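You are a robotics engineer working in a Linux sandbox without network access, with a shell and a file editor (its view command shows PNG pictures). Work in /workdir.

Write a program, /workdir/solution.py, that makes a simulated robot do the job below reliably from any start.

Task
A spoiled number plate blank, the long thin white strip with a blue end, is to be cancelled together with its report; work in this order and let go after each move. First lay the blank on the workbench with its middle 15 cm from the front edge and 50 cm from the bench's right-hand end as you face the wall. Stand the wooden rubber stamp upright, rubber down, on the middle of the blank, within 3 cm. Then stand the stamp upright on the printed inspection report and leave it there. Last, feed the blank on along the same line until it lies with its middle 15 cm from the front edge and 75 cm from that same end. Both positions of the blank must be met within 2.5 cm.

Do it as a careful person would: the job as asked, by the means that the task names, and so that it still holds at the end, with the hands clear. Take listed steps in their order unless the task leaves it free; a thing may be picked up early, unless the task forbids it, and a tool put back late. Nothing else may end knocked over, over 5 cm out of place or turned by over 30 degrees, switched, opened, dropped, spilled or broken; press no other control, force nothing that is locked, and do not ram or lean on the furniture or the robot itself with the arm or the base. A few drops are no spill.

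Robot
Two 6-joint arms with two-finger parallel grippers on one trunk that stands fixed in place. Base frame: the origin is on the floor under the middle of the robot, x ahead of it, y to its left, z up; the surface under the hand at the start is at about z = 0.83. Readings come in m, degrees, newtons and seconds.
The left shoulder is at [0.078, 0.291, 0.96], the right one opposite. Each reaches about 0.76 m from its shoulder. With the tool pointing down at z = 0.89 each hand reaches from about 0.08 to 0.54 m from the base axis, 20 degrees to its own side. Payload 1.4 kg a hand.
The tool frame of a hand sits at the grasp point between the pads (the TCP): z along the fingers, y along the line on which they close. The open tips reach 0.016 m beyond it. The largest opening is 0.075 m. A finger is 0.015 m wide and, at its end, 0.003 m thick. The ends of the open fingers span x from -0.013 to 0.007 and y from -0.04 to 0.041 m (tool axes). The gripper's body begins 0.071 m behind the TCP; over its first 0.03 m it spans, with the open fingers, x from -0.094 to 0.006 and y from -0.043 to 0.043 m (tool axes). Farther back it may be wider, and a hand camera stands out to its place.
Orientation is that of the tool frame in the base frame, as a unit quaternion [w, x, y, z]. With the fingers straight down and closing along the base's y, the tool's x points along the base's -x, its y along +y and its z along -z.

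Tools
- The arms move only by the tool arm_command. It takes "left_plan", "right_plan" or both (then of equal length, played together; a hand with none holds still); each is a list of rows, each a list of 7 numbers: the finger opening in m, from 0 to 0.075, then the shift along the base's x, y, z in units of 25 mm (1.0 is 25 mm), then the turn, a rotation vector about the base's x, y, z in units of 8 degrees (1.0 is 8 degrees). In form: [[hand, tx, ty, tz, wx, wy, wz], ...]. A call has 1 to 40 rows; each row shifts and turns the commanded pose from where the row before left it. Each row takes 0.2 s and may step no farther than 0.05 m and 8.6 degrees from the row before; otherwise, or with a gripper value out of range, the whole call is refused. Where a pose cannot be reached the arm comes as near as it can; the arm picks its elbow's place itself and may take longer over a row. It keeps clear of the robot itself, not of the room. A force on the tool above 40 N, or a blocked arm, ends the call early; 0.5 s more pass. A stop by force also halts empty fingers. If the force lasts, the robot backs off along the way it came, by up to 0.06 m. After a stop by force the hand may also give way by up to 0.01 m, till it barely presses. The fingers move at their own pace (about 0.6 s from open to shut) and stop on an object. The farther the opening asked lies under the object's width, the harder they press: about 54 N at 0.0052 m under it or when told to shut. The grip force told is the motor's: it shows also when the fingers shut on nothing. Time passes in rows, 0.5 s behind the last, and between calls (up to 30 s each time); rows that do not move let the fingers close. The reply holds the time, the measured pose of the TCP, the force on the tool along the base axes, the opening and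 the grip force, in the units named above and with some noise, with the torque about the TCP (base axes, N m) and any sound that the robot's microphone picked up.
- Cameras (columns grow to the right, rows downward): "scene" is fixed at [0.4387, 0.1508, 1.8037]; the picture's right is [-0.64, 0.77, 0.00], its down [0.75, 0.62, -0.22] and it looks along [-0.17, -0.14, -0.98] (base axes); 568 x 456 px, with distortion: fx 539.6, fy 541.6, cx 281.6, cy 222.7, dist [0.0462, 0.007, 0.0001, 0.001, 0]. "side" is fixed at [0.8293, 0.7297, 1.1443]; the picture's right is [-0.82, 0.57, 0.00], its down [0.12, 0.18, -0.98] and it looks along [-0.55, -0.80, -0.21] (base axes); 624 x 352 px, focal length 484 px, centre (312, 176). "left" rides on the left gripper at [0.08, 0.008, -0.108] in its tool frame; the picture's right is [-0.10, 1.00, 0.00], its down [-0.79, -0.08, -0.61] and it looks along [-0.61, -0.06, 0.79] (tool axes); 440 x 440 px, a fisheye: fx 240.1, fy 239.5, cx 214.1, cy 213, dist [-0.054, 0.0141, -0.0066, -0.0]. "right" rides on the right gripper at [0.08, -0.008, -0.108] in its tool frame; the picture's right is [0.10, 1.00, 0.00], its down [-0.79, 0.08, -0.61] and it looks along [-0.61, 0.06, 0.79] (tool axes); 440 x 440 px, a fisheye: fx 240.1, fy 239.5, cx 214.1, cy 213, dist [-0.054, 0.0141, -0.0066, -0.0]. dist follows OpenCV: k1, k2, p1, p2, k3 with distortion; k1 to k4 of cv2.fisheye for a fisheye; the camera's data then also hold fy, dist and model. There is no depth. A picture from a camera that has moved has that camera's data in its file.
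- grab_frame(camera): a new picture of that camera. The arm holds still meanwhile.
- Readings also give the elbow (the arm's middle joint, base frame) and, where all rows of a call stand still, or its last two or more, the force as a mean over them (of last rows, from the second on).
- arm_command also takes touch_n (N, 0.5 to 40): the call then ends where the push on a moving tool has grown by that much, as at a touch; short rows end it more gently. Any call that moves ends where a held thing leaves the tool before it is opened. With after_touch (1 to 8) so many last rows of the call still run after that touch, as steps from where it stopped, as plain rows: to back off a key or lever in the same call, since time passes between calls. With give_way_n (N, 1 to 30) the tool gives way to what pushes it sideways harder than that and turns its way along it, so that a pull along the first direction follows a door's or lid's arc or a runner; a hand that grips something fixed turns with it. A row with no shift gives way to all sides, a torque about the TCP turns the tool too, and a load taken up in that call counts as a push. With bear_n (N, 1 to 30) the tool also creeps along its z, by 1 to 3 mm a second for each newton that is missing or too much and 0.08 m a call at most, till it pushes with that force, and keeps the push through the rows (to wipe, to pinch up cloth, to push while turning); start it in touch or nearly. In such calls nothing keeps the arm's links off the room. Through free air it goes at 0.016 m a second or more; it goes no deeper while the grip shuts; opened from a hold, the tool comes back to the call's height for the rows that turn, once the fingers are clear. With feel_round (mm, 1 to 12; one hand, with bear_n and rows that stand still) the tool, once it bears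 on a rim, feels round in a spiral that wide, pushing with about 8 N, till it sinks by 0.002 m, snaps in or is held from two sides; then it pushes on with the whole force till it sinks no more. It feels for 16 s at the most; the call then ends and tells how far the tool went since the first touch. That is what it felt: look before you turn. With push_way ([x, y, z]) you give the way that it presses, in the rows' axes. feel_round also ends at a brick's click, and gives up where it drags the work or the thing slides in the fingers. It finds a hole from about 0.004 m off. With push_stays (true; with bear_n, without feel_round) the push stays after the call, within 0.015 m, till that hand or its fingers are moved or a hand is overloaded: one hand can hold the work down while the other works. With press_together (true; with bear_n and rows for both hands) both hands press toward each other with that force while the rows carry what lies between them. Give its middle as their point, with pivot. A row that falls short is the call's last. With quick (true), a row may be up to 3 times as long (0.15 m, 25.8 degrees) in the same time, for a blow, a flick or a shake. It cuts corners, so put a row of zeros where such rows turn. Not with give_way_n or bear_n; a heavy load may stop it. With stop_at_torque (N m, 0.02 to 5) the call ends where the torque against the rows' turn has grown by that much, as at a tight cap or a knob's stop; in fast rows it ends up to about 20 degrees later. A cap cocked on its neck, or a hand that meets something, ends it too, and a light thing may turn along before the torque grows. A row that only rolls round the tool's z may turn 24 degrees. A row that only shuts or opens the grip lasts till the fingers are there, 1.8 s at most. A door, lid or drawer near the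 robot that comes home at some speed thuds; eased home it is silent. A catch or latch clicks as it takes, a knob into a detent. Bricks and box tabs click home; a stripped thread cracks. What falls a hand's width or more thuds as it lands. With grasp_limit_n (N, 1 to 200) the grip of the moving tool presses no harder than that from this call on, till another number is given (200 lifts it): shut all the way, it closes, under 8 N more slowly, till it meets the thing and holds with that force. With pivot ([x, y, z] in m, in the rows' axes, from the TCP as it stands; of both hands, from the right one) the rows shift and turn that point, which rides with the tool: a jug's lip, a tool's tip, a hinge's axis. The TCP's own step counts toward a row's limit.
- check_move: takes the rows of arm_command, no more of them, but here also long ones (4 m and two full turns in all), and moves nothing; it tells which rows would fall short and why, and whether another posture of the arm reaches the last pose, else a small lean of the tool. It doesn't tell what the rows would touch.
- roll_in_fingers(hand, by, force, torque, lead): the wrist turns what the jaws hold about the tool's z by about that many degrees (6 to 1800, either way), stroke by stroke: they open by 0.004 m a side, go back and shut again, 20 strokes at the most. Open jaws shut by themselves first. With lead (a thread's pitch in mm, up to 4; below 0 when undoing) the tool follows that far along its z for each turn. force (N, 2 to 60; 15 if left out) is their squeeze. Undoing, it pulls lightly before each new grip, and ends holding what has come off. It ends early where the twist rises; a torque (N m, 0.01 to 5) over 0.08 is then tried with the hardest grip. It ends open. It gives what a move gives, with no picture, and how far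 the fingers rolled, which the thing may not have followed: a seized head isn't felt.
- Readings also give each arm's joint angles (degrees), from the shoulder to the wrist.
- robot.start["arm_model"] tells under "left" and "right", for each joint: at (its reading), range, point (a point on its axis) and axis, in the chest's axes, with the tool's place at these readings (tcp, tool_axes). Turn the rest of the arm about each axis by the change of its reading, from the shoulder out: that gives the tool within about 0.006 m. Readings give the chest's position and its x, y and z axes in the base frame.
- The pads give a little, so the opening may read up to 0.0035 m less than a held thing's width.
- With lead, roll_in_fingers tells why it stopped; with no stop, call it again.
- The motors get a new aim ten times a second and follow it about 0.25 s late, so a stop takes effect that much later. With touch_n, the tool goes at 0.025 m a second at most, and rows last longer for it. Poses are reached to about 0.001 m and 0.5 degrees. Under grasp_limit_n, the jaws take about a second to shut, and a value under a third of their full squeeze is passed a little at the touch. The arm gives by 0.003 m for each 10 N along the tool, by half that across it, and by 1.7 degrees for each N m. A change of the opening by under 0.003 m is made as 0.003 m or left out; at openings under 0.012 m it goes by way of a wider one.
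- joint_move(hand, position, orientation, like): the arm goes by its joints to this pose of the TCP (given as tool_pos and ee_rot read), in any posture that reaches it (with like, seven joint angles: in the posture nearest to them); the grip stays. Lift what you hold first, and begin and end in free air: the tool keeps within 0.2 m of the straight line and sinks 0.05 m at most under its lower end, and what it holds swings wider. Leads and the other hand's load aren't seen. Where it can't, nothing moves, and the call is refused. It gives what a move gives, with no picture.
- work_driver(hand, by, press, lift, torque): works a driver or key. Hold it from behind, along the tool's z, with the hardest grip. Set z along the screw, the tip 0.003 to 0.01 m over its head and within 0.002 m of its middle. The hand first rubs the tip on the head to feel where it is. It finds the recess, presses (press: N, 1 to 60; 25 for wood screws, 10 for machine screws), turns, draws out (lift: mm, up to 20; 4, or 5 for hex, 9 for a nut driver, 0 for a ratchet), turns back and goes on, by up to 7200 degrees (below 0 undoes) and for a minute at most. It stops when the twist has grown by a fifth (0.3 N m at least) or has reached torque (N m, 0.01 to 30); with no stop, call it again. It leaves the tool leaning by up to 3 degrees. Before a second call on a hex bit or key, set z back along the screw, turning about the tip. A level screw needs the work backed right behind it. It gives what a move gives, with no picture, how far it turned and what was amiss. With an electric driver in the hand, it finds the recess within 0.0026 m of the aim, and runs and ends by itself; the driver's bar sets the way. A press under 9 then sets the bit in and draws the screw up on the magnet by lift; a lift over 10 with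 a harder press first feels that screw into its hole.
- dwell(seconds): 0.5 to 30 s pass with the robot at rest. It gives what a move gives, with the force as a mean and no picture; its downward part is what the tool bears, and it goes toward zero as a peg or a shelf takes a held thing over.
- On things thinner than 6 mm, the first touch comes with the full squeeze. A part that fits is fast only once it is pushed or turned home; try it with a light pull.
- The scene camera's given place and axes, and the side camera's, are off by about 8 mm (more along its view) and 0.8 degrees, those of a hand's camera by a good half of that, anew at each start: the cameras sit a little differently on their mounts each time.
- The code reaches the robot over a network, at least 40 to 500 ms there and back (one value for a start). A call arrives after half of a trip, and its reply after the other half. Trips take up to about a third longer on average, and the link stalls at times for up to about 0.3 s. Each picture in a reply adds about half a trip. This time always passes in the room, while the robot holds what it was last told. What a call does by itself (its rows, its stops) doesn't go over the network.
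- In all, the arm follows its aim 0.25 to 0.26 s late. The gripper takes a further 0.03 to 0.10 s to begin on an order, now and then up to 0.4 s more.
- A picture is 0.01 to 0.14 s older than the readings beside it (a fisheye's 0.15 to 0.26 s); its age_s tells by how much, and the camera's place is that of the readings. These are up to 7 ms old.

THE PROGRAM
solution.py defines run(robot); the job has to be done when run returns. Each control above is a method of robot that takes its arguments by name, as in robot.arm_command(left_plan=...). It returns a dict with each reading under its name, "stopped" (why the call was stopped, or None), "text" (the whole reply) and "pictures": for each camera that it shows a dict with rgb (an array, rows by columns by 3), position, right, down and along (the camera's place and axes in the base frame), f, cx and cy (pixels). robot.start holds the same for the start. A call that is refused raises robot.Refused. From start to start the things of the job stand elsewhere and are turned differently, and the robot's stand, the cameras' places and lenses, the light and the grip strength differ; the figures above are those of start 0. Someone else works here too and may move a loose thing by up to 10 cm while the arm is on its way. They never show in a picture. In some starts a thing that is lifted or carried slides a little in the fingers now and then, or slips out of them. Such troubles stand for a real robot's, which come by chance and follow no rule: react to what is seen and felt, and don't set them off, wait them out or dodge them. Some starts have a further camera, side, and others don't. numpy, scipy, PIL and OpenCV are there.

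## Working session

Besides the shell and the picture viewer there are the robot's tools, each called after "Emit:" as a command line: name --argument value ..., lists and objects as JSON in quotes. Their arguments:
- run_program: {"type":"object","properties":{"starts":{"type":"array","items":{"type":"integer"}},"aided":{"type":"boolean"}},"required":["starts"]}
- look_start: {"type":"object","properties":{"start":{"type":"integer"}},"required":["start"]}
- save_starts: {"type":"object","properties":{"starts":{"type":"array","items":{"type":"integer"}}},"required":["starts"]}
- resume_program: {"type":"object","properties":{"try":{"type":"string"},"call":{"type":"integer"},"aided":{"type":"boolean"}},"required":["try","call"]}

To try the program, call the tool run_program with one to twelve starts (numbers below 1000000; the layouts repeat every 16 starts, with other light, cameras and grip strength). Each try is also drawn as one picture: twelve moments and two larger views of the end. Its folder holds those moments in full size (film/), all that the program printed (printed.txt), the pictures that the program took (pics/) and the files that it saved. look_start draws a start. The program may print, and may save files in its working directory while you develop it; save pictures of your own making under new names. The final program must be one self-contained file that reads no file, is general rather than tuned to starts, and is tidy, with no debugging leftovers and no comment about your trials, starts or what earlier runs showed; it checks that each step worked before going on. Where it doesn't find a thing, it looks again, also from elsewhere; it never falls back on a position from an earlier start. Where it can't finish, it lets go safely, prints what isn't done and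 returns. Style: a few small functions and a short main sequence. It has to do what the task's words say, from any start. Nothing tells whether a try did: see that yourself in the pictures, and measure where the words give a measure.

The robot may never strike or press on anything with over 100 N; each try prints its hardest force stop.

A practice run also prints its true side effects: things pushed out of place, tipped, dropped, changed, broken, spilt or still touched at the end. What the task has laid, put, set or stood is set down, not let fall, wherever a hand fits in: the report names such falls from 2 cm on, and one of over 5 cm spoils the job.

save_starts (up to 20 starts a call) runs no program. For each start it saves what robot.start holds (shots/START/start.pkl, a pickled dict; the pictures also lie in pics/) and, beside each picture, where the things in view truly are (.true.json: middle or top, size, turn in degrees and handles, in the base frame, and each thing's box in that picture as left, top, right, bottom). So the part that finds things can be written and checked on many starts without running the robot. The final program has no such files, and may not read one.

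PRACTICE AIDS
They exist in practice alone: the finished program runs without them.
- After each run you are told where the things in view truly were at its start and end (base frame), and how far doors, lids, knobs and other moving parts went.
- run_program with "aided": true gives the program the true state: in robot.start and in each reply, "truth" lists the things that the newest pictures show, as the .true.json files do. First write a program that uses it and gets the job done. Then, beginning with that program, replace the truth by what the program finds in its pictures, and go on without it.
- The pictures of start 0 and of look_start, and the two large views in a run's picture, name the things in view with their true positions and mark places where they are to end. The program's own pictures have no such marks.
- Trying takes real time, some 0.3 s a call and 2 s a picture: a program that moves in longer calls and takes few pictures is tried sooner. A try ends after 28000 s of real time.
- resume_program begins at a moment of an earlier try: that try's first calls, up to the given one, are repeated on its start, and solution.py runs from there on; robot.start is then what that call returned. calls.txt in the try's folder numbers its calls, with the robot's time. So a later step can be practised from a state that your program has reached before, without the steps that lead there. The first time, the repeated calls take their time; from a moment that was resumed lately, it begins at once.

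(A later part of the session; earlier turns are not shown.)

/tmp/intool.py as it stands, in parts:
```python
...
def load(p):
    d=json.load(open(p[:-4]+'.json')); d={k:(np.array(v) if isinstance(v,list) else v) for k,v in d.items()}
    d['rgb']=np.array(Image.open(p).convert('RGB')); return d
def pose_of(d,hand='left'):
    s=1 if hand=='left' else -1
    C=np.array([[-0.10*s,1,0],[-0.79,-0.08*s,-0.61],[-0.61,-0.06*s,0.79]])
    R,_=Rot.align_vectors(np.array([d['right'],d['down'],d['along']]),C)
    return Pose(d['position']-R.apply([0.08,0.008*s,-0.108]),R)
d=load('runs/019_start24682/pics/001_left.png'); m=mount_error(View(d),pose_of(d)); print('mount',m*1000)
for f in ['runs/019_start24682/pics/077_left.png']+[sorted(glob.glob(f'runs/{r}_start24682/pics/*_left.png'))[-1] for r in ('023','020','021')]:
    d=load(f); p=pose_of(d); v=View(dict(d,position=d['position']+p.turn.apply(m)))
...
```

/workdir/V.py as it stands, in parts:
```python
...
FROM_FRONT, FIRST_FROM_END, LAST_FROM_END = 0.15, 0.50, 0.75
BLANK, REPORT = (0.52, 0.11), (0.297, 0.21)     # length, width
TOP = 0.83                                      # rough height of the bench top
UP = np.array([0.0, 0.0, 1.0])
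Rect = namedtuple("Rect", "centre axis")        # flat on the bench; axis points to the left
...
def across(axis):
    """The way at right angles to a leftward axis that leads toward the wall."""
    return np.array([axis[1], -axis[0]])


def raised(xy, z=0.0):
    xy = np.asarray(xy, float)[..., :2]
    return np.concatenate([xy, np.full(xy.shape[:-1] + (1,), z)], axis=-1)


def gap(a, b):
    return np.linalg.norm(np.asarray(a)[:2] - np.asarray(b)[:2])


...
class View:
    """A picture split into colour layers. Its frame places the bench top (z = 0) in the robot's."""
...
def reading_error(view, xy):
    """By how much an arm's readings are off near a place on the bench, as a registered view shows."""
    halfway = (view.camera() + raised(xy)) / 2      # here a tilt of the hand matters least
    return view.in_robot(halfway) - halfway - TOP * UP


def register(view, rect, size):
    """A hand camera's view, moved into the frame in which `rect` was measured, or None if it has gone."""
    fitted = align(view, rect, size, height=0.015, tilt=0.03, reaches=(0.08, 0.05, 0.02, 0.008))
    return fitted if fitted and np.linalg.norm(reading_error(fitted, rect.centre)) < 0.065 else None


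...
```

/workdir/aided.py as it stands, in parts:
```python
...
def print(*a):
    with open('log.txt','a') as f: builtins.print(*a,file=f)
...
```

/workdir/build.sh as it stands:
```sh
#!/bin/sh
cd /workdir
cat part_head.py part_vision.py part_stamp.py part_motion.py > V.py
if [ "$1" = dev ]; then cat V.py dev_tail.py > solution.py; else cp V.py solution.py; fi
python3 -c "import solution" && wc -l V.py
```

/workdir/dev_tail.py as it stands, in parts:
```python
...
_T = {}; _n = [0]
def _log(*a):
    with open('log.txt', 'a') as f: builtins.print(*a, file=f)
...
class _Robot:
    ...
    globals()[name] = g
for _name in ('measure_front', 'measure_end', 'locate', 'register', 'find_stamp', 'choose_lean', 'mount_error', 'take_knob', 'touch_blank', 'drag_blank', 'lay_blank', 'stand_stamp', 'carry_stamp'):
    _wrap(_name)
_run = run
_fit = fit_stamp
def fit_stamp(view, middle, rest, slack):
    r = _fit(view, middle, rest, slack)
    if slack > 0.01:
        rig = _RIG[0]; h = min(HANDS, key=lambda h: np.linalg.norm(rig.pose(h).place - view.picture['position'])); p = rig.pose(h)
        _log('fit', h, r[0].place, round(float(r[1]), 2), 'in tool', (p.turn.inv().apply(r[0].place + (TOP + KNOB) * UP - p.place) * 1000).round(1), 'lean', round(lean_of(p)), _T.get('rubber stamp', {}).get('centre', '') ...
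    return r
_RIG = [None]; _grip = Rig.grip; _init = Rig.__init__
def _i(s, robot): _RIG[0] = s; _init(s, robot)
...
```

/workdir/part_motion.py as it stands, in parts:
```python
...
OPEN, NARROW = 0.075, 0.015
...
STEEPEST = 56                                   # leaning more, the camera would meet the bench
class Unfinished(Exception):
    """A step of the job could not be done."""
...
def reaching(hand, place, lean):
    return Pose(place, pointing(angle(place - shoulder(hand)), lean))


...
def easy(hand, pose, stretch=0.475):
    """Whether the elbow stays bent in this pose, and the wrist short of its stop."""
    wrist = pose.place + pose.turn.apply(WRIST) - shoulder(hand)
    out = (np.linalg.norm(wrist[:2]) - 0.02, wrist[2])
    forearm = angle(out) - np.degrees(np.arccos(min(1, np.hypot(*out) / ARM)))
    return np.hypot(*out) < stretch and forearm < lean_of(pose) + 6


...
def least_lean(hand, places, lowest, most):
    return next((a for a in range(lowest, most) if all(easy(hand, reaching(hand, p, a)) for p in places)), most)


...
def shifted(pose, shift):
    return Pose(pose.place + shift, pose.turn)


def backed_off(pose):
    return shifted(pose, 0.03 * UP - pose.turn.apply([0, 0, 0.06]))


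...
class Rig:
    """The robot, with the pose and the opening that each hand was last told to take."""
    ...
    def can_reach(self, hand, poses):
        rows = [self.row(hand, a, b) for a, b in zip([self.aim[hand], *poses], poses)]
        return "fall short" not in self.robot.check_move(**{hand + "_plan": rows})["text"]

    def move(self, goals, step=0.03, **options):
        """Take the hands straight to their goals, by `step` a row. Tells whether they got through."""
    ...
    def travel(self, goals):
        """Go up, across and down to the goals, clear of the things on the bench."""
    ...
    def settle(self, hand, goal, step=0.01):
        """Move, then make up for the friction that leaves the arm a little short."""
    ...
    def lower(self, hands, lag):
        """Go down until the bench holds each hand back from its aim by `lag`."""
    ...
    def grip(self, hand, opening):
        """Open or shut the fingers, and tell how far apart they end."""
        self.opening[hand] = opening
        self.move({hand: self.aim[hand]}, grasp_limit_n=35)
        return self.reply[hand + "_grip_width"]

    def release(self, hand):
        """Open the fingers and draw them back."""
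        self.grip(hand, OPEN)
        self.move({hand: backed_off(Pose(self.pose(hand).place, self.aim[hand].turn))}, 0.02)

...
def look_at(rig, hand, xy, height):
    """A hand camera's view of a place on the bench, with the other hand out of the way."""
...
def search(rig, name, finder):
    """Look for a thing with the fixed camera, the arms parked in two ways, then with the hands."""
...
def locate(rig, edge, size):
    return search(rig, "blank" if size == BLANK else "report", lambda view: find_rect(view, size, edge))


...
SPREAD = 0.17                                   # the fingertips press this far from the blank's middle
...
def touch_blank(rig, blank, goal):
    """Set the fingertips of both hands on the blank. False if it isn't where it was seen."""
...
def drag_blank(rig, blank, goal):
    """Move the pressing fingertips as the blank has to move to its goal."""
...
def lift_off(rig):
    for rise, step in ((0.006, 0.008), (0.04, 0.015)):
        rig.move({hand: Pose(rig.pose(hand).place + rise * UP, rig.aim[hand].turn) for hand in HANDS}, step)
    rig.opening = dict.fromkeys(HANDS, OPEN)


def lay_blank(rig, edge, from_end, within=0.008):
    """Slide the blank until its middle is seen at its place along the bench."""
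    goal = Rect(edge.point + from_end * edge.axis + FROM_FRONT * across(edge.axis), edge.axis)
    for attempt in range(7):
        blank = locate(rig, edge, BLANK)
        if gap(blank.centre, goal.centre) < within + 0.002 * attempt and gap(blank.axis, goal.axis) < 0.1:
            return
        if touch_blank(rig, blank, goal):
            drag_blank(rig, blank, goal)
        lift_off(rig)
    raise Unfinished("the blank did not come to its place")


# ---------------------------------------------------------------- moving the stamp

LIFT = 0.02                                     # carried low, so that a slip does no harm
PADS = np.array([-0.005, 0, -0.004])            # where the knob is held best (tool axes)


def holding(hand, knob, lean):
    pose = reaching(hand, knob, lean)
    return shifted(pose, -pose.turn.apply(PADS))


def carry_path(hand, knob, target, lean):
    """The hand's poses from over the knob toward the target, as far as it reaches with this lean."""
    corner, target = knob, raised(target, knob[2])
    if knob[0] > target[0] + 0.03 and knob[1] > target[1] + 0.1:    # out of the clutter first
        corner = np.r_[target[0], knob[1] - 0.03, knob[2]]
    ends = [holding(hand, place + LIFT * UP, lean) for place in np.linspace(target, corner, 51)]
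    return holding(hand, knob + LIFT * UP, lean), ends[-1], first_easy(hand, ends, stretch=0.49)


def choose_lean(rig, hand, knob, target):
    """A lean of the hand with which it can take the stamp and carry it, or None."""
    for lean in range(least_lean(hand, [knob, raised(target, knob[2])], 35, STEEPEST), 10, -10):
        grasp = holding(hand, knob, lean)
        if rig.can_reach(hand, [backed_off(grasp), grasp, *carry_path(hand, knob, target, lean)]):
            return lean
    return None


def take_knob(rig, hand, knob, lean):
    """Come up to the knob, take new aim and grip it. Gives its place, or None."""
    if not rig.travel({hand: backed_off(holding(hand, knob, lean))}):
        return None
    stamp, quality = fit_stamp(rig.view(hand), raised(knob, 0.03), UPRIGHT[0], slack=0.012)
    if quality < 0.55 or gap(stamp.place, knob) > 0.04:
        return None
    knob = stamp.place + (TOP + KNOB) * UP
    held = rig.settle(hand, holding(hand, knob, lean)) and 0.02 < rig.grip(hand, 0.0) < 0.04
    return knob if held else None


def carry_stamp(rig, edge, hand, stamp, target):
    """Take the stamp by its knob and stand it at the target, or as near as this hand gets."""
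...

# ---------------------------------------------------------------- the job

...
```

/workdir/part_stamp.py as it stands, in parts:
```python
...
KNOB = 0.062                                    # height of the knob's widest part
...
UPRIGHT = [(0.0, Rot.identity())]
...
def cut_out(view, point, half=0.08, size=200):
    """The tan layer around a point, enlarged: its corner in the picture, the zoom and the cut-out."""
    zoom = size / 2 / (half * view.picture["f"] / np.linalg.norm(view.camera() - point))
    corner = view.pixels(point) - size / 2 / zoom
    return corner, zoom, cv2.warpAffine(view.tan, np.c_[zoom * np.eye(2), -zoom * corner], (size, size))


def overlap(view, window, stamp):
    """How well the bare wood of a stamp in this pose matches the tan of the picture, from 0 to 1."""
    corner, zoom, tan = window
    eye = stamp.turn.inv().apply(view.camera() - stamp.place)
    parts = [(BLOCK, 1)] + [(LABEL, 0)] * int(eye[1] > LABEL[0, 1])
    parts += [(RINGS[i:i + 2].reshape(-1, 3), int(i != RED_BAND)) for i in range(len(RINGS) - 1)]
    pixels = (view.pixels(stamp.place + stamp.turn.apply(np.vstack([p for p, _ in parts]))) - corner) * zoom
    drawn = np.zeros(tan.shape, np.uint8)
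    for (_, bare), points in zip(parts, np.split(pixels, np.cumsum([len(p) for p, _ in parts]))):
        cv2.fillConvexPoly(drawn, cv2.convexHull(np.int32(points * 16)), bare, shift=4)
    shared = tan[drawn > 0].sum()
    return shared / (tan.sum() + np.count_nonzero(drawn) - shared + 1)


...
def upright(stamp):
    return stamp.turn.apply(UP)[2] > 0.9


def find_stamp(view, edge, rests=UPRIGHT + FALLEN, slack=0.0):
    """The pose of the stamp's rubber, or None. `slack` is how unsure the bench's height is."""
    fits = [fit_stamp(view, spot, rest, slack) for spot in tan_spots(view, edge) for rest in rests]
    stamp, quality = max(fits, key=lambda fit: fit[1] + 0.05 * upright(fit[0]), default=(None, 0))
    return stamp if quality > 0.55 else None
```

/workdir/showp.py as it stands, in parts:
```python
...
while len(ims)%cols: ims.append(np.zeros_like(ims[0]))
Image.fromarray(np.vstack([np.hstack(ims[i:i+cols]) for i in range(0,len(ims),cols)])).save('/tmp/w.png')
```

```bash
cd /workdir && cp part_motion.py part_motion_v1.py && python3 - <<'E'
s=open('part_motion.py').read()

a=s.index('def lay_blank('); b=s.index('# ---------------------------------------------------------------- moving the stamp')
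s=s[:a]+'''def blank_place(edge, from_end):
    return Rect(edge.point + from_end * edge.axis + FROM_FRONT * across(edge.axis), edge.axis)


def lay_blank(rig, edge, from_end, within=0.008):
    """Slide the blank until its middle is seen at its place along the bench."""
    goal = blank_place(edge, from_end)
    for attempt in range(7):
        blank = locate(rig, edge, BLANK)
        if gap(blank.centre, goal.centre) < within + 0.002 * attempt and gap(blank.axis, goal.axis) < 0.1:
            return
        if touch_blank(rig, blank, goal):
            drag_blank(rig, blank, goal)
        lift_off(rig)
    raise Unfinished("the blank did not come to its place")


'''+s[b:]

a=s.index('LIFT = 0.02'); b=s.index('# ---------------------------------------------------------------- the job')
s=s[:a]+'''LIFT = 0.02                                     # carried low, so that a slip does no harm
STRIDE = 0.05                                   # and looked at this often on the way
PADS = np.array([-0.005, 0, -0.004])            # where the knob is held best (tool axes)
BRINK = 0.002                                   # farther along the tool's x, it is at the pads' edge


def holding(hand, knob, lean):
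    pose = reaching(hand, knob, lean)
    return shifted(pose, -pose.turn.apply(PADS))


def carry_path(hand, knob, target, lean):
    """The hand's poses from over the knob toward the target, as far as it reaches with this lean."""
    corner = knob = knob + LIFT * UP
    if knob[0] > target[0] + 0.03 and knob[1] > target[1] + 0.1:    # out of the clutter first
        corner = np.r_[target[0], knob[1] - 0.03, knob[2]]
    line = np.linspace(raised(target, knob[2]), corner, 51)
    end = next((place for place in line if easy(hand, holding(hand, place, lean), stretch=0.49)), corner)
    places = [knob]
    for stop in (corner, end):
        places.extend(np.linspace(places[-1], stop, int(np.ceil(gap(places[-1], stop) / STRIDE)) + 1)[1:])
    return [holding(hand, place, lean) for place in places]


def choose_lean(rig, hand, knob, target):
    """A lean of the hand with which it can take the stamp and carry it, or None."""
    for lean in range(least_lean(hand, [knob, raised(target, knob[2])], 35, STEEPEST), 10, -10):
        grasp = holding(hand, knob, lean)
        if rig.can_reach(hand, [backed_off(grasp), grasp, *carry_path(hand, knob, target, lean)]):
            return lean
    return None


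def see_knob(rig, hand, near):
    """The knob's place as the hand's camera shows it from close by, or None."""
    stamp, quality = fit_stamp(rig.view(hand), raised(near, 0.03), UPRIGHT[0], slack=0.012)
    return stamp.place + (TOP + KNOB) * UP if quality > 0.55 and gap(stamp.place, near) < 0.04 else None


def take_knob(rig, hand, knob, lean):
    """Come up to the knob and grip it, anew if it sits badly. Gives its place, or None."""
    if not rig.travel({hand: backed_off(holding(hand, knob, lean))}):
        return None
    seen = see_knob(rig, hand, knob)
    for again in (True, True, False):
        knob = seen
        if knob is None or not rig.settle(hand, holding(hand, knob, lean)) or not 0.02 < rig.grip(hand, 0.0) < 0.04:
            return None
        seen, pose = see_knob(rig, hand, knob), rig.pose(hand)
        if not again or seen is None or pose.turn.inv().apply(seen - pose.place)[0] < BRINK:
            return knob
        rig.grip(hand, OPEN)


def carry(rig, hand, path):
    """Follow the path for as long as the stamp stays in the fingers as it was gripped."""
    def stamp_picture():
        return cut_out(rig.view(hand), rig.pose(hand).place - (TOP + 0.03) * UP, half=0.05)[2]

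    gripped = stamp_picture()
    for i, pose in enumerate(path):
        if not (rig.move({hand: pose}, 0.008) if 0 < i < len(path) - 1 else rig.settle(hand, pose)):
            return
        if likeness(gripped, stamp_picture()) < 0.6:
            return


def move_stamp(rig, edge, stamp, rect, size):
    """Take the stamp by its knob and stand it on the middle of `rect`, or as near as this hand gets."""
    hand = "left" if stamp.place[1] > 0 else "right"
    view = register(look_at(rig, hand, rect.centre, 0.3), rect, size)
    stamp = view and find_stamp(look_at(rig, hand, stamp.place[:2], 0.24), edge, UPRIGHT, slack=0.005)
    if stamp is None:
        return
    knob, target = raised(stamp.place, TOP + KNOB), rect.centre + reading_error(view, rect.centre)[:2]
    lean = choose_lean(rig, hand, knob, target)
    if lean is None:
        return
    knob = take_knob(rig, hand, knob, lean)
    if knob is not None:
        carry(rig, hand, carry_path(hand, knob, target, lean))
        if rig.reply[hand + "_grip_width"] > 0.01:
            rig.lower([hand], 0.015)
    rig.release(hand)


def stand_stamp(rig, edge, size, within):
    """Move the stamp until it is seen upright near the middle of the blank or the report."""
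    for attempt in range(10):
        rect = locate(rig, edge, size)
        stamp = search(rig, "stamp", lambda view: find_stamp(view, edge))
        if not upright(stamp):
            raise Unfinished("the stamp has fallen over")
        offset = np.array([rect.axis, across(rect.axis)]) @ (stamp.place[:2] - rect.centre)
        strayed = size == BLANK and gap(rect.centre, blank_place(edge, FIRST_FROM_END).centre) > 0.02
        if strayed and gap(np.abs(offset), (SPREAD, 0)) > 0.09:     # the fingertips have room
            lay_blank(rig, edge, FIRST_FROM_END)
        elif np.linalg.norm(offset / within) < 1 + 0.03 * attempt:
            return
        else:
            move_stamp(rig, edge, stamp, rect, size)
    raise Unfinished("the stamp did not come to its place")


'''+s[b:]
open('part_motion.py','w').write(s)

s=open('part_stamp.py').read()
old=s[s.index('def overlap('):s.index('def fit_stamp(')]
new=old.replace('''    shared = tan[drawn > 0].sum()
    return shared / (tan.sum() + np.count_nonzero(drawn) - shared + 1)
''','''    return likeness(tan, drawn)
''')
s=s.replace(old,'''def likeness(layer, other):
    return np.minimum(layer, other).sum() / (np.maximum(layer, other).sum() + 1)


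'''+new)
open('part_stamp.py','w').write(s)

s=open('dev_tail.py').read()
s=s.replace("'stand_stamp', 'carry_stamp')","'stand_stamp', 'move_stamp')")
s=s[:s.index('_RIG = [None]')]+'''_RIG = [None]; _init = Rig.__init__
def _i(s, robot): _RIG[0] = s; _init(s, robot)
Rig.__init__ = _i
_like = likeness
def likeness(a, b):
    r = _like(a, b)
    if b.dtype != np.uint8: _log('like', round(float(r), 2), int(a.sum()), int(b.sum()), _T.get('rubber stamp', {}).get('foot_top_z', ''), _T.get('rubber stamp', {}).get('tilt', ''))
    return r
def run(robot):
    _run(_Robot(robot))
'''
open('dev_tail.py','w').write(s)
E
./build.sh dev; cat summ.sh
cat > /tmp/like.py <<'E'
exec(open('/tmp/intool.py').read().split("d=load('runs/019")[0])
m=np.array([-6,.5,-.5])/1000
cs=[]
for r in ('023','020','021','022'):
    d=load(sorted(glob.glob(f'runs/{r}_start24682/pics/*_left.png'))[-1]); p=pose_of(d); v=View(dict(d,position=d['position']+p.turn.apply(m)))
    cs.append(cut_out(v,p.place-(TOP+0.03)*UP,half=0.05)[2]); print(r,likeness(cs[0],cs[-1]))
Image.fromarray((np.hstack(cs)*255).astype(np.uint8)).save('/tmp/w.png')
E
python3 /tmp/like.py
```

```text
790 V.py
#!/bin/sh
for d in /workdir/runs/$1_start*; do echo "== $(basename $d) carries $(grep -c '^carry_stamp' $d/log.txt) drags $(grep -c '^drag_blank' $d/log.txt) $(tail -1 $d/printed.txt)"; grep -h "^stand_stamp.*RESULT\|!!\|SHORT\|-> None $\|False\|left the\|force" $d/log.txt | grep -v "^carry_stamp\|^drag_blank\|^lay_blank\|^stand_stamp -> None $" | sed 's/ -> None RESULT blank from front.end//; s/stamp-blank/s-b/; s/stamp-report/s-r/' | awk '/^stand_stamp/{n++; if(n==2)next} {print}' | cut -c1-170; done
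023 0.9998725
020 0.89687383
021 0.41465083
022 0.005923615
```

View /tmp/w.png

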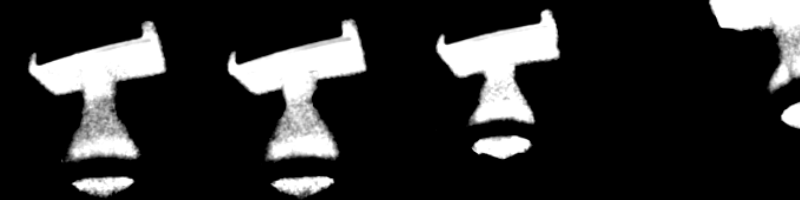

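```bash
cd /workdir && sed -i 's/carry_stamp/move_stamp/g' summ.sh && echo ok
```

```text
ok
```

Emit:
run_program --starts '[24682,36,38,43,45,64]' --aided true

```text
start 24682: the program ran to its end; ended at 205 s after 190 calls; force stops 0; side effects: none; picture: runs/024_start24682/film.png
truly, at the start (base frame, m): plate blank middle [0.345, -0.084, 0.831], turned -90.0 degrees; workbench top top [0.655, 0.15, 0.83], turned -90.0 degrees; rubber stamp middle [0.527, 0.192, 0.869], turned -90.0 degrees; report sheet middle [0.68, -0.07, 0.83], its own corners [[0.572, -0.217, 0.83], [0.782, -0.22, 0.831], [0.788, 0.077, 0.831], [0.578, 0.08, 0.83]], 100% lying open; workbench drawer lock middle [0.332, 0.222, 0.69], turned to 90.0 degrees (shut 0.0, open 90.0); pen middle [0.595, 0.2, 0.834], turned -85.0 degrees; workbench right drawer middle [0.51, -0.075, 0.654], slid to 0.0 (shut 0.0, open 0.44); car key middle [0.646, -0.283, 0.837], turned -10.0 degrees; diagnostic adapter middle [0.69, 0.22, 0.855], turned -82.0 degrees; computer power key middle [0.642, -0.395, 0.989], slid to -0.0 (shut 0.0, open 0.004)
truly, at the end (base frame, m): plate blank middle [0.444, 0.1, 0.831], turned -90.0 degrees; workbench top top [0.655, 0.15, 0.83], turned -90.0 degrees; rubber stamp middle [0.68, -0.068, 0.869], turned -128.0 degrees; report sheet middle [0.68, -0.07, 0.83], its own corners [[0.573, -0.216, 0.83], [0.783, -0.22, 0.831], [0.788, 0.077, 0.831], [0.578, 0.081, 0.83]], 100% lying open; computer power key middle [0.642, -0.395, 0.989], slid to -0.0 (shut 0.0, open 0.004); socket middle [0.62, -0.52, 0.849], turned -90.0 degrees; socket middle [0.62, -0.58, 0.849], turned -70.0 degrees; tread gauge middle [0.614, 0.66, 0.836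], turned -60.0 degrees; socket middle [0.68, -0.52, 0.849], turned -50.0 degrees
truly, parts that move: workbench drawer lock turns from 0 (shut) to 90 (open) degrees: 90 at the start, 90 to 90 on the way, 90 at the end; workbench right drawer slides from 0 (shut) to 440 (open) mm: 0 at the start, 0 to 0 on the way, 0 at the end; computer power key slides from 0 (shut) to 4 (open) mm: -0 at the start, -0 to -0 on the way, -0 at the end; workbench left drawer slides from 0 (shut) to 440 (open) mm: 0 at the start, 0 to 0 on the way, 0 at the end; sanitiser pump slides from 0 (shut) to 13 (open) mm: -0 at the start, -0 to -0 on the way, -0 at the end; remote power key slides from 0 (shut) to 4 (open) mm: -0 at the start, -0 to -0 on the way, -0 at the end
Done.

start 36: the program ran to its end; ended at 222 s after 179 calls; force stops 0; side effects: none; picture: runs/024_start36/film.png
truly, at the start (base frame, m): plate blank middle [0.405, -0.027, 0.831], turned -90.0 degrees; workbench top top [0.655, 0.1, 0.83], turned -90.0 degrees; rubber stamp middle [0.533, 0.205, 0.869], turned -90.0 degrees; report sheet middle [0.68, -0.12, 0.83], its own corners [[0.572, -0.267, 0.83], [0.782, -0.27, 0.831], [0.788, 0.026, 0.831], [0.578, 0.03, 0.83]], 100% lying open; workbench drawer lock middle [0.332, 0.172, 0.69], turned to 90.0 degrees (shut 0.0, open 90.0); pen middle [0.595, 0.15, 0.834], turned -85.0 degrees; workbench right drawer middle [0.51, -0.125, 0.654], slid to 0.0 (shut 0.0, open 0.44); car key middle [0.646, -0.333, 0.837], turned -10.0 degrees
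truly, at the end (base frame, m): plate blank middle [0.444, 0.05, 0.831], turned -89.0 degrees; workbench top top [0.655, 0.1, 0.83], turned -90.0 degrees; rubber stamp middle [0.682, -0.119, 0.869], turned -129.0 degrees; report sheet middle [0.68, -0.12, 0.83], its own corners [[0.572, -0.267, 0.83], [0.782, -0.27, 0.831], [0.788, 0.026, 0.831], [0.578, 0.03, 0.83]], 100% lying open; computer power key middle [0.642, -0.445, 0.989], slid to -0.0 (shut 0.0, open 0.004); knee pad middle [0.12, 0.775, 0.855]; socket middle [0.62, -0.57, 0.849], turned -90.0 degrees; tread gauge middle [0.614, 0.61, 0.836], turned -60.0 degrees; socket middle [0.62, -0.63, 0.849], turned -70.0 degrees
truly, parts that move: workbench drawer lock turns from 0 (shut) to 90 (open) degrees: 90 at the start, 90 to 90 on the way, 90 at the end; workbench right drawer slides from 0 (shut) to 440 (open) mm: 0 at the start, 0 to 0 on the way, 0 at the end; computer power key slides from 0 (shut) to 4 (open) mm: -0 at the start, -0 to -0 on the way, -0 at the end; workbench left drawer slides from 0 (shut) to 440 (open) mm: 0 at the start, 0 to 0 on the way, 0 at the end; sanitiser pump slides from 0 (shut) to 13 (open) mm: -0 at the start, -0 to -0 on the way, -0 at the end; remote power key slides from 0 (shut) to 4 (open) mm: -0 at the start, -0 to -0 on the way, -0 at the end
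Done.

start 38: the program ran to its end; ended at 168 s after 143 calls; force stops 0; side effects: none; picture: runs/024_start38/film.png
truly, at the start (base frame, m): plate blank middle [0.546, -0.118, 0.831], turned -90.0 degrees; workbench top top [0.705, 0.1, 0.83], turned -90.0 degrees; rubber stamp middle [0.603, 0.258, 0.869], turned -90.0 degrees; report sheet middle [0.73, -0.12, 0.83], its own corners [[0.622, -0.267, 0.83], [0.832, -0.27, 0.831], [0.838, 0.026, 0.831], [0.628, 0.03, 0.83]], 100% lying open; workbench drawer lock middle [0.382, 0.172, 0.69], turned to 90.0 degrees (shut 0.0, open 90.0); pen middle [0.645, 0.15, 0.834], turned -85.0 degrees
truly, at the end (base frame, m): plate blank middle [0.491, 0.05, 0.831], turned -91.0 degrees; workbench top top [0.705, 0.1, 0.83], turned -90.0 degrees; rubber stamp middle [0.707, -0.12, 0.869], turned -131.0 degrees; report sheet middle [0.73, -0.12, 0.83], its own corners [[0.622, -0.266, 0.83], [0.832, -0.27, 0.831], [0.838, 0.027, 0.831], [0.628, 0.031, 0.83]], 100% lying open; computer power key middle [0.692, -0.445, 0.989], slid to -0.0 (shut 0.0, open 0.004)
truly, parts that move: workbench drawer lock turns from 0 (shut) to 90 (open) degrees: 90 at the start, 90 to 90 on the way, 90 at the end; computer power key slides from 0 (shut) to 4 (open) mm: -0 at the start, -0 to -0 on the way, -0 at the end; sanitiser pump slides from 0 (shut) to 13 (open) mm: -0 at the start, -0 to -0 on the way, -0 at the end; workbench right drawer slides from 0 (shut) to 440 (open) mm: 0 at the start, 0 to 0 on the way, 0 at the end; remote power key slides from 0 (shut) to 4 (open) mm: -0 at the start, -0 to -0 on the way, -0 at the end; workbench right door turns from 0 (shut) to 105 (open) degrees: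 0 at the start, 0 to 0 on the way, 0 at the end
Done.

start 43: the program ran to its end; ended at 204 s after 195 calls; force stops 0; side effects: none; picture: runs/024_start43/film.png
truly, at the start (base frame, m): plate blank middle [0.369, -0.077, 0.831], turned -90.0 degrees; workbench top top [0.655, 0.1, 0.83], turned -90.0 degrees; rubber stamp middle [0.638, 0.259, 0.869], turned -90.0 degrees; report sheet middle [0.68, -0.12, 0.83], its own corners [[0.572, -0.267, 0.83], [0.782, -0.27, 0.831], [0.788, 0.026, 0.831], [0.578, 0.03, 0.83]], 100% lying open; workbench drawer lock middle [0.332, 0.172, 0.69], turned to 90.0 degrees (shut 0.0, open 90.0); pen middle [0.595, 0.15, 0.834], turned -85.0 degrees; diagnostic adapter middle [0.69, 0.17, 0.855], turned -82.0 degrees; car key middle [0.646, -0.333, 0.837], turned -10.0 degrees; workbench right drawer middle [0.51, -0.125, 0.654], slid to 0.0 (shut 0.0, open 0.44); computer power key middle [0.642, -0.445, 0.989], slid to -0.0 (shut 0.0, open 0.004)
truly, at the end (base frame, m): plate blank middle [0.44, 0.06, 0.831], turned -90.0 degrees; workbench top top [0.655, 0.1, 0.83], turned -90.0 degrees; rubber stamp middle [0.689, -0.122, 0.869], turned -143.0 degrees; report sheet middle [0.679, -0.12, 0.83], its own corners [[0.571, -0.266, 0.83], [0.781, -0.271, 0.831], [0.787, 0.026, 0.831], [0.577, 0.031, 0.83]], 100% lying open; socket middle [0.62, -0.57, 0.849], turned -90.0 degrees; tread gauge middle [0.614, 0.61, 0.836], turned -60.0 degrees; socket middle [0.62, -0.63, 0.849], turned -70.0 degrees; car key middle [0.646, -0.333, 0.837], turned -10.0 degrees
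truly, parts that move: workbench drawer lock turns from 0 (shut) to 90 (open) degrees: 90 at the start, 90 to 90 on the way, 90 at the end; workbench right drawer slides from 0 (shut) to 440 (open) mm: 0 at the start, 0 to 0 on the way, 0 at the end; computer power key slides from 0 (shut) to 4 (open) mm: -0 at the start, -0 to -0 on the way, -0 at the end; workbench left drawer slides from 0 (shut) to 440 (open) mm: 0 at the start, 0 to 0 on the way, 0 at the end; workbench right door turns from 0 (shut) to 105 (open) degrees: 0 at the start, 0 to 0 on the way, 0 at the end; sanitiser pump slides from 0 (shut) to 13 (open) mm: -0 at the start, -0 to -0 on the way, -0 at the end; remote power key slides from 0 (shut) to 4 (open) mm: -0 at the start, -0 to -0 on the way, -0 at the end
Done.

start 45: the program ran to its end; ended at 162 s after 153 calls; force stops 0; side effects: none; picture: runs/024_start45/film.png
truly, at the start (base frame, m): plate blank middle [0.416, 0.059, 0.831], turned -90.0 degrees; workbench top top [0.655, 0.15, 0.83], turned -90.0 degrees; rubber stamp middle [0.537, 0.205, 0.869], turned -90.0 degrees; report sheet middle [0.68, -0.07, 0.83], its own corners [[0.572, -0.217, 0.83], [0.782, -0.22, 0.831], [0.788, 0.076, 0.831], [0.578, 0.08, 0.83]], 100% lying open; workbench drawer lock middle [0.332, 0.222, 0.69], turned to 90.0 degrees (shut 0.0, open 90.0); pen middle [0.595, 0.2, 0.834], turned -85.0 degrees; diagnostic adapter middle [0.69, 0.22, 0.855], turned -82.0 degrees; workbench right drawer middle [0.51, -0.075, 0.654], slid to 0.0 (shut 0.0, open 0.44)
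truly, at the end (base frame, m): plate blank middle [0.447, 0.103, 0.831], turned -91.0 degrees; workbench top top [0.655, 0.15, 0.83], turned -90.0 degrees; rubber stamp middle [0.683, -0.068, 0.869], turned -133.0 degrees; report sheet middle [0.68, -0.07, 0.83], its own corners [[0.572, -0.217, 0.83], [0.782, -0.221, 0.831], [0.788, 0.076, 0.831], [0.578, 0.08, 0.83]], 100% lying open; computer power key middle [0.642, -0.395, 0.989], slid to -0.0 (shut 0.0, open 0.004); socket middle [0.62, -0.52, 0.849], turned -90.0 degrees; socket middle [0.62, -0.58, 0.849], turned -70.0 degrees
truly, parts that move: workbench drawer lock turns from 0 (shut) to 90 (open) degrees: 90 at the start, 90 to 90 on the way, 90 at the end; workbench right drawer slides from 0 (shut) to 440 (open) mm: 0 at the start, 0 to 0 on the way, 0 at the end; computer power key slides from 0 (shut) to 4 (open) mm: -0 at the start, -0 to -0 on the way, -0 at the end; workbench left drawer slides from 0 (shut) to 440 (open) mm: 0 at the start, 0 to 0 on the way, 0 at the end; sanitiser pump slides from 0 (shut) to 13 (open) mm: -0 at the start, -0 to -0 on the way, -0 at the end; remote power key slides from 0 (shut) to 4 (open) mm: -0 at the start, -0 to -0 on the way, -0 at the end
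Done.

start 64: the program ran to its end; ended at 196 s after 161 calls; force stops 0; side effects: none; picture: runs/024_start64/film.png
truly, at the start (base frame, m): plate blank middle [0.378, -0.01, 0.831], turned -90.0 degrees; workbench top top [0.655, 0.1, 0.83], turned -90.0 degrees; rubber stamp middle [0.384, 0.311, 0.869], turned -90.0 degrees; report sheet middle [0.68, -0.12, 0.83], its own corners [[0.572, -0.267, 0.83], [0.782, -0.27, 0.831], [0.788, 0.026, 0.831], [0.578, 0.03, 0.83]], 100% lying open; workbench drawer lock middle [0.332, 0.172, 0.69], turned to 90.0 degrees (shut 0.0, open 90.0); pen middle [0.595, 0.15, 0.834], turned -85.0 degrees; workbench right drawer middle [0.51, -0.125, 0.654], slid to 0.0 (shut 0.0, open 0.44); car key middle [0.646, -0.333, 0.837], turned -10.0 degrees
truly, at the end (base frame, m): plate blank middle [0.441, 0.061, 0.831], turned -91.0 degrees; workbench top top [0.655, 0.1, 0.83], turned -90.0 degrees; rubber stamp middle [0.678, -0.111, 0.869], turned -138.0 degrees; report sheet middle [0.68, -0.12, 0.83], its own corners [[0.572, -0.267, 0.83], [0.782, -0.27, 0.831], [0.788, 0.026, 0.831], [0.578, 0.03, 0.83]], 100% lying open; computer power key middle [0.642, -0.445, 0.989], slid to -0.0 (shut 0.0, open 0.004); socket middle [0.62, -0.57, 0.849], turned -90.0 degrees; socket middle [0.62, -0.63, 0.849], turned -70.0 degrees
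truly, parts that move: workbench drawer lock turns from 0 (shut) to 90 (open) degrees: 90 at the start, 90 to 90 on the way, 90 at the end; workbench right drawer slides from 0 (shut) to 440 (open) mm: 0 at the start, 0 to 0 on the way, 0 at the end; computer power key slides from 0 (shut) to 4 (open) mm: -0 at the start, -0 to -0 on the way, -0 at the end; workbench left drawer slides from 0 (shut) to 440 (open) mm: 0 at the start, 0 to 0 on the way, 0 at the end; workbench right door turns from 0 (shut) to 105 (open) degrees: 0 at the start, 0 to 0 on the way, 0 at the end; sanitiser pump slides from 0 (shut) to 13 (open) mm: -0 at the start, -0 to -0 on the way, -0 at the end
Done.
```

```bash
cd /workdir && ./summ.sh 024; for d in runs/024_start*; do echo "== $d"; awk '/^fit/{sub(/.*in tool/,"FIT"); printf "%s ", $0} /^like/{printf "%s ", $2} /^move_stamp/{print ""}' $d/log.txt | sed 's/lean [0-9]* \[[^]]*\]//g'; done; echo; sed -n '/^choose_lean/,/^move_stamp/p' runs/024_start24682/log.txt | grep -v PIC | head -50 | cut -c1-140
```

```text
== 024_start24682 carries 2 drags 4 Done.
stand_stamp [0.15 0.5 ] s-b [ 0.011 -0.001] s-r [-0.229 -0.081]
stand_stamp [0.154 0.75 ] s-b [ 0.236 -0.168] s-r [0.    0.002]
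== 024_start36 carries 2 drags 4 Done.
stand_stamp [0.151 0.501] s-b [ 0.011 -0.009] s-r [-0.228 -0.088]
stand_stamp [0.154 0.75 ] s-b [ 0.238 -0.169] s-r [0.002 0.001]
== 024_start38 carries 2 drags 2 Done.
stand_stamp [0.154 0.504] s-b [0.    0.001] s-r [-0.236 -0.075]
stand_stamp [0.151 0.75 ] s-b [ 0.216 -0.17 ] s-r [-0.023  0.   ]
== 024_start43 carries 2 drags 4 Done.
stand_stamp [0.152 0.507] s-b [0.002 0.   ] s-r [-0.236 -0.073]
stand_stamp [0.15 0.76] s-b [ 0.249 -0.182] s-r [ 0.01  -0.002]
== 024_start45 carries 2 drags 3 Done.
stand_stamp [0.154 0.503] s-b [ 0.    -0.002] s-r [-0.236 -0.079]
stand_stamp [0.157 0.753] s-b [ 0.236 -0.171] s-r [0.003 0.002]
== 024_start64 carries 2 drags 3 Done.
stand_stamp [0.148 0.499] s-b [ 0.    -0.005] s-r [-0.242 -0.086]
stand_stamp [0.151 0.761] s-b [ 0.237 -0.172] s-r [-0.002  0.009]
== runs/024_start24682
FIT [ 6.1 -4.4 71. ]  FIT [  4.7  -0.6 -10.7]  FIT [-3.3 -0.3 -2.7]  0.89 0.89 0.83 0.84 0.84 0.82 0.84 0.82 0.83 0.8 
FIT [18.2 -6.2 75.3]  FIT [-4.8  0.3  5.4]  0.88 0.8 0.91 0.72 0.83 0.78 
== runs/024_start36
FIT [19.3 -2.  51.7]  FIT [  5.3  -1.9 -12.2]  FIT [-9.6 -1.3  0.4]  0.83 0.77 0.74 0.71 0.78 0.77 0.69 0.75 0.76 0.76 0.75 
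FIT [27.4  0.7 86.6]  FIT [-11.7  -0.1   3.7]  0.91 0.88 0.88 0.79 0.89 0.73 
== runs/024_start38
FIT [29.3 -0.  93.5]  FIT [-10.2  -1.9   3.4]  0.77 0.67 0.66 0.63 0.64 0.62 0.61 0.64 0.63 0.61 0.62 0.62 0.63 
FIT [29.3  5.4 82.5]  FIT [-6.1  1.8 -0.8]  0.91 0.87 0.9 0.86 0.89 0.9 
== runs/024_start43
FIT [21.7  1.7 72.8]  FIT [ 1.2  0.  -5.8]  0.86 0.84 0.79 0.85 0.85 0.85 0.85 0.85 0.85 0.82 0.81 0.79 0.8 0.83 0.82 
FIT [10.4  4.7 63.5]  FIT [ -1.1   0.3 -10.7]  0.72 0.72 0.72 0.72 0.71 0.7 
== runs/024_start45
FIT [10.8  1.1 86.9]  FIT [-2.8 -1.4 -3.1]  0.91 0.91 0.9 0.89 0.91 0.89 0.89 0.83 0.87 0.88 0.87 
FIT [18.7  3.5 66.5]  FIT [  0.9   0.7 -10. ]  0.91 0.7 0.72 0.65 0.73 0.68 
== runs/024_start64
FIT [20.1  0.9 91.3]  FIT [-15.4  -3.1  10.9]  0.89 0.8 0.7 0.73 0.69 0.73 0.77 0.77 0.76 0.74 0.74 
FIT [21.5  4.5 80.8]  FIT [-8.4  0.9 -1.8]  0.91 0.9 0.9 0.86 0.9 0.89 

choose_lean -> 42 
    l 73.1 [0.4998 0.1999 0.97  ] err [-1.  0. -6.] 1.0 F [5.3, -2.1, 1.2] w 0.075 
    l 74.1 [0.4998 0.1999 0.9603] err [-0.  1. -4.] 0.6 F [2.9, -0.5, 0.4] w 0.075 
fit left [0.5398 0.187  0.0069] 0.83 in tool [ 6.1 -4.4 71. ] lean 41 [0.527, 0.192, 0.869]
    l 76.5 [0.5387 0.1873 0.8925] err [-4.  3. -2.] 0.3 F [-3.4, 0.6, 1.0] w 0.075 
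    l 77.3 [0.5423 0.185  0.8944] err [-2.  4. -1.] 0.4 F [-8.5, 1.9, -1.3] w 0.075 
      TRUE rubber stamp [0.529, 0.198, 0.869] -90.0 0
    l 79.7 [0.5423 0.185  0.8944] err [-1.  3. -0.] 0.5 F [-2.1, 1.2, 0.5] w 0.0286 
fit left [0.5309 0.19   0.0069] 0.79 in tool [  4.7  -0.6 -10.7] lean 42 [0.529, 0.198, 0.869]
    l 81.2 [0.5423 0.185  0.8944] err [-1.  3. -0.] 0.5 F [-1.9, 0.5, 0.1] w 0.0746 
    l 82.2 [0.5299 0.1902 0.8926] err [-1.  3. -9.] 1.0 F [3.8, -0.7, -0.1] w 0.0746 
    l 83.0 [0.531  0.1881 0.8995] err [ -4.   4. -13.] 1.2 F [-0.2, 0.1, -2.8] w 0.0746 
    l 83.8 [0.5335 0.1869 0.9041] err [ -3.   4. -11.] 0.8 F [-4.1, 2.5, -2.5] w 0.0746 
    l 86.2 [0.5335 0.1869 0.9041] err [-2.  3. -9.] 0.8 F [4.1, 0.6, 0.0] w 0.0295 
fit left [0.5322 0.1898 0.0077] 0.76 in tool [-3.3 -0.3 -2.7] lean 41 [0.528, 0.198, 0.869]
take_knob -> [0.5309 0.19   0.8989] 
      TRUE rubber stamp [0.524, 0.199, 0.877] -90.0 0
    l 87.4 [0.5299 0.1902 0.9126] err [ -2.   2. -10.] 0.9 F [-1.7, 0.7, -1.9] w 0.0295 
    l 88.2 [0.5314 0.1882 0.9204] err [ -5.   3. -14.] 1.5 F [0.9, -0.2, -3.0] w 0.0295 
      TRUE rubber stamp [0.526, 0.198, 0.887] -90.0 0
    l 89.0 [0.5339 0.1873 0.9257] err [ -4.   5. -12.] 1.1 F [-2.1, -0.7, -3.9] w 0.0295 
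like 0.89 6301 6402 [0.847, 0.926] 0
      TRUE rubber stamp [0.477, 0.187, 0.877] -93.0 0
    l 91.3 [0.4827 0.1753 0.9126] err [ -3.   4. -10.] 1.2 F [-0.2, 1.7, -1.2] w 0.0295 
like 0.89 6301 6749 [0.838, 0.916] 0
      TRUE rubber stamp [0.431, 0.173, 0.878] -97.0 0
    l 93.6 [0.4355 0.1603 0.9126] err [-1.  4. -8.] 1.1 F [4.5, -0.3, -1.8] w 0.0295 
like 0.83 6301 7393 [0.839, 0.917] 0
      TRUE rubber stamp [0.431, 0.131, 0.881] -103.0 0
    l 95.5 [0.4355 0.114  0.9126] err [-3.  6. -5.] 0.6 F [-5.7, 4.1, -1.1] w 0.0295 
like 0.84 6301 6805 [0.842, 0.92] 0
      TRUE rubber stamp [0.434, 0.086, 0.882] -108.0 0
    l 97.5 [0.4356 0.0677 0.9126] err [-2.  6. -3.] 0.6 F [-0.2, 0.9, -0.3] w 0.0295 
like 0.84 6301 6390 [0.843, 0.921] 0
      TRUE rubber stamp [0.435, 0.042, 0.881] -114.0 0
    l 99.5 [0.4356 0.0213 0.9126] err [-2.  6. -4.] 0.2 F [-4.3, 3.7, -1.5] w 0.0295 
like 0.82 6301 5944 [0.841, 0.92] 0
      TRUE rubber stamp [0.438, -0.003, 0.88] -118.0 0
    l 101.4 [ 0.4357 -0.025   0.9126] err [-1.  6. -4.] 0.3 F [-5.8, 4.8, -2.6] w 0.0295 
like 0.84 6301 6070 [0.841, 0.92] 0
      TRUE rubber stamp [0.439, -0.048, 0.88] -122.0 0
    l 103.4 [ 0.4357 -0.0714  0.9126] err [-2.  6. -3.] 0.3 F [-5.9, 7.2, -1.6] w 0.0295 
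like 0.82 6301 5790 [0.841, 0.92] 0
      TRUE rubber stamp [0.442, -0.093, 0.88] -125.0 0
    l 105.4 [ 0.4358 -0.1178  0.9126] err [-1.  6. -2.] 0.3 F [-3.9, 4.9, -1.8] w 0.0295 
like 0.83 6301 6077 [0.841, 0.919] 0
      TRUE rubber stamp [0.444, -0.138, 0.88] -128.0 0
    l 107.1 [ 0.4358 -0.1642  0.9126] err [ 0.  6. -1.] 0.4 F [-4.7, 6.7, -1.8] w 0.0295 
      TRUE rubber stamp [0.443, -0.144, 0.88] -128.0 0
    l 107.9 [ 0.4357 -0.1691  0.9133] err [-0.  6. -1.] 0.2 F [-8.4, 10.7, -3.6] w 0.0295 
```

```bash
cd /workdir && cat > /tmp/like2.py <<'E'
exec(open('/tmp/intool.py').read().split("d=load('runs/019")[0])
import pickle,re
np.set_printoptions(suppress=True,precision=2,linewidth=220)
def cut(d,hand,m):
    p=pose_of(d,hand); v=View(dict(d,position=d['position']+p.turn.apply(m)))
    corner,zoom,tan=cut_out(v,p.place-(TOP+0.03)*UP,half=0.05)
    return tan,cv2.warpAffine(d['rgb'],np.c_[zoom*np.eye(2),-zoom*corner],(200,200))
seqs=[]
for r in sorted(glob.glob('runs/024_start*')):
    L=open(r+'/log.txt').read().splitlines()
    ms=[np.array([float(x) for x in re.search(r'\[(.*)\]',l).group(1).split()]) for l in L if l.startswith('mount_error')]
    cur=None
    for i,l in enumerate(L):
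        if l.startswith('take_knob'): cur=[]
        elif l.startswith('move_stamp') and cur: seqs.append((r[9:],cur)); cur=None
        elif 'PIC' in l and cur is not None:
            n,h=l.split()[1:3]; d=pickle.load(open(f'{r}/p{int(n):02d}_{h}.pkl','rb'))[0]
            cur.append(cut(d,h,ms[h=='right']))
seqs.append(('slid',[cut(load(sorted(glob.glob(f'runs/{r}_start24682/pics/*_left.png'))[-1]),'left',np.array([-6,.5,-.5])/1000) for r in ('023','020','021','022')]))
pickle.dump(seqs,open('/tmp/seqs.pkl','wb'))
rows=[]
for n,s in seqs:
    k=int(np.argmin([likeness(s[0][0],x[0]) for x in s][:(3 if n=='slid' else 99)]))
    rows.append(np.vstack([s[0][1],np.dstack([np.uint8(s[0][0]*255)]*3),s[k][1],np.dstack([np.uint8(s[k][0]*255)]*3)]))
Image.fromarray(cv2.resize(np.hstack(rows),None,fx=0.7,fy=0.7)).save('/tmp/w.png')
E
python3 /tmp/like2.py
```

```text
(no output)
```

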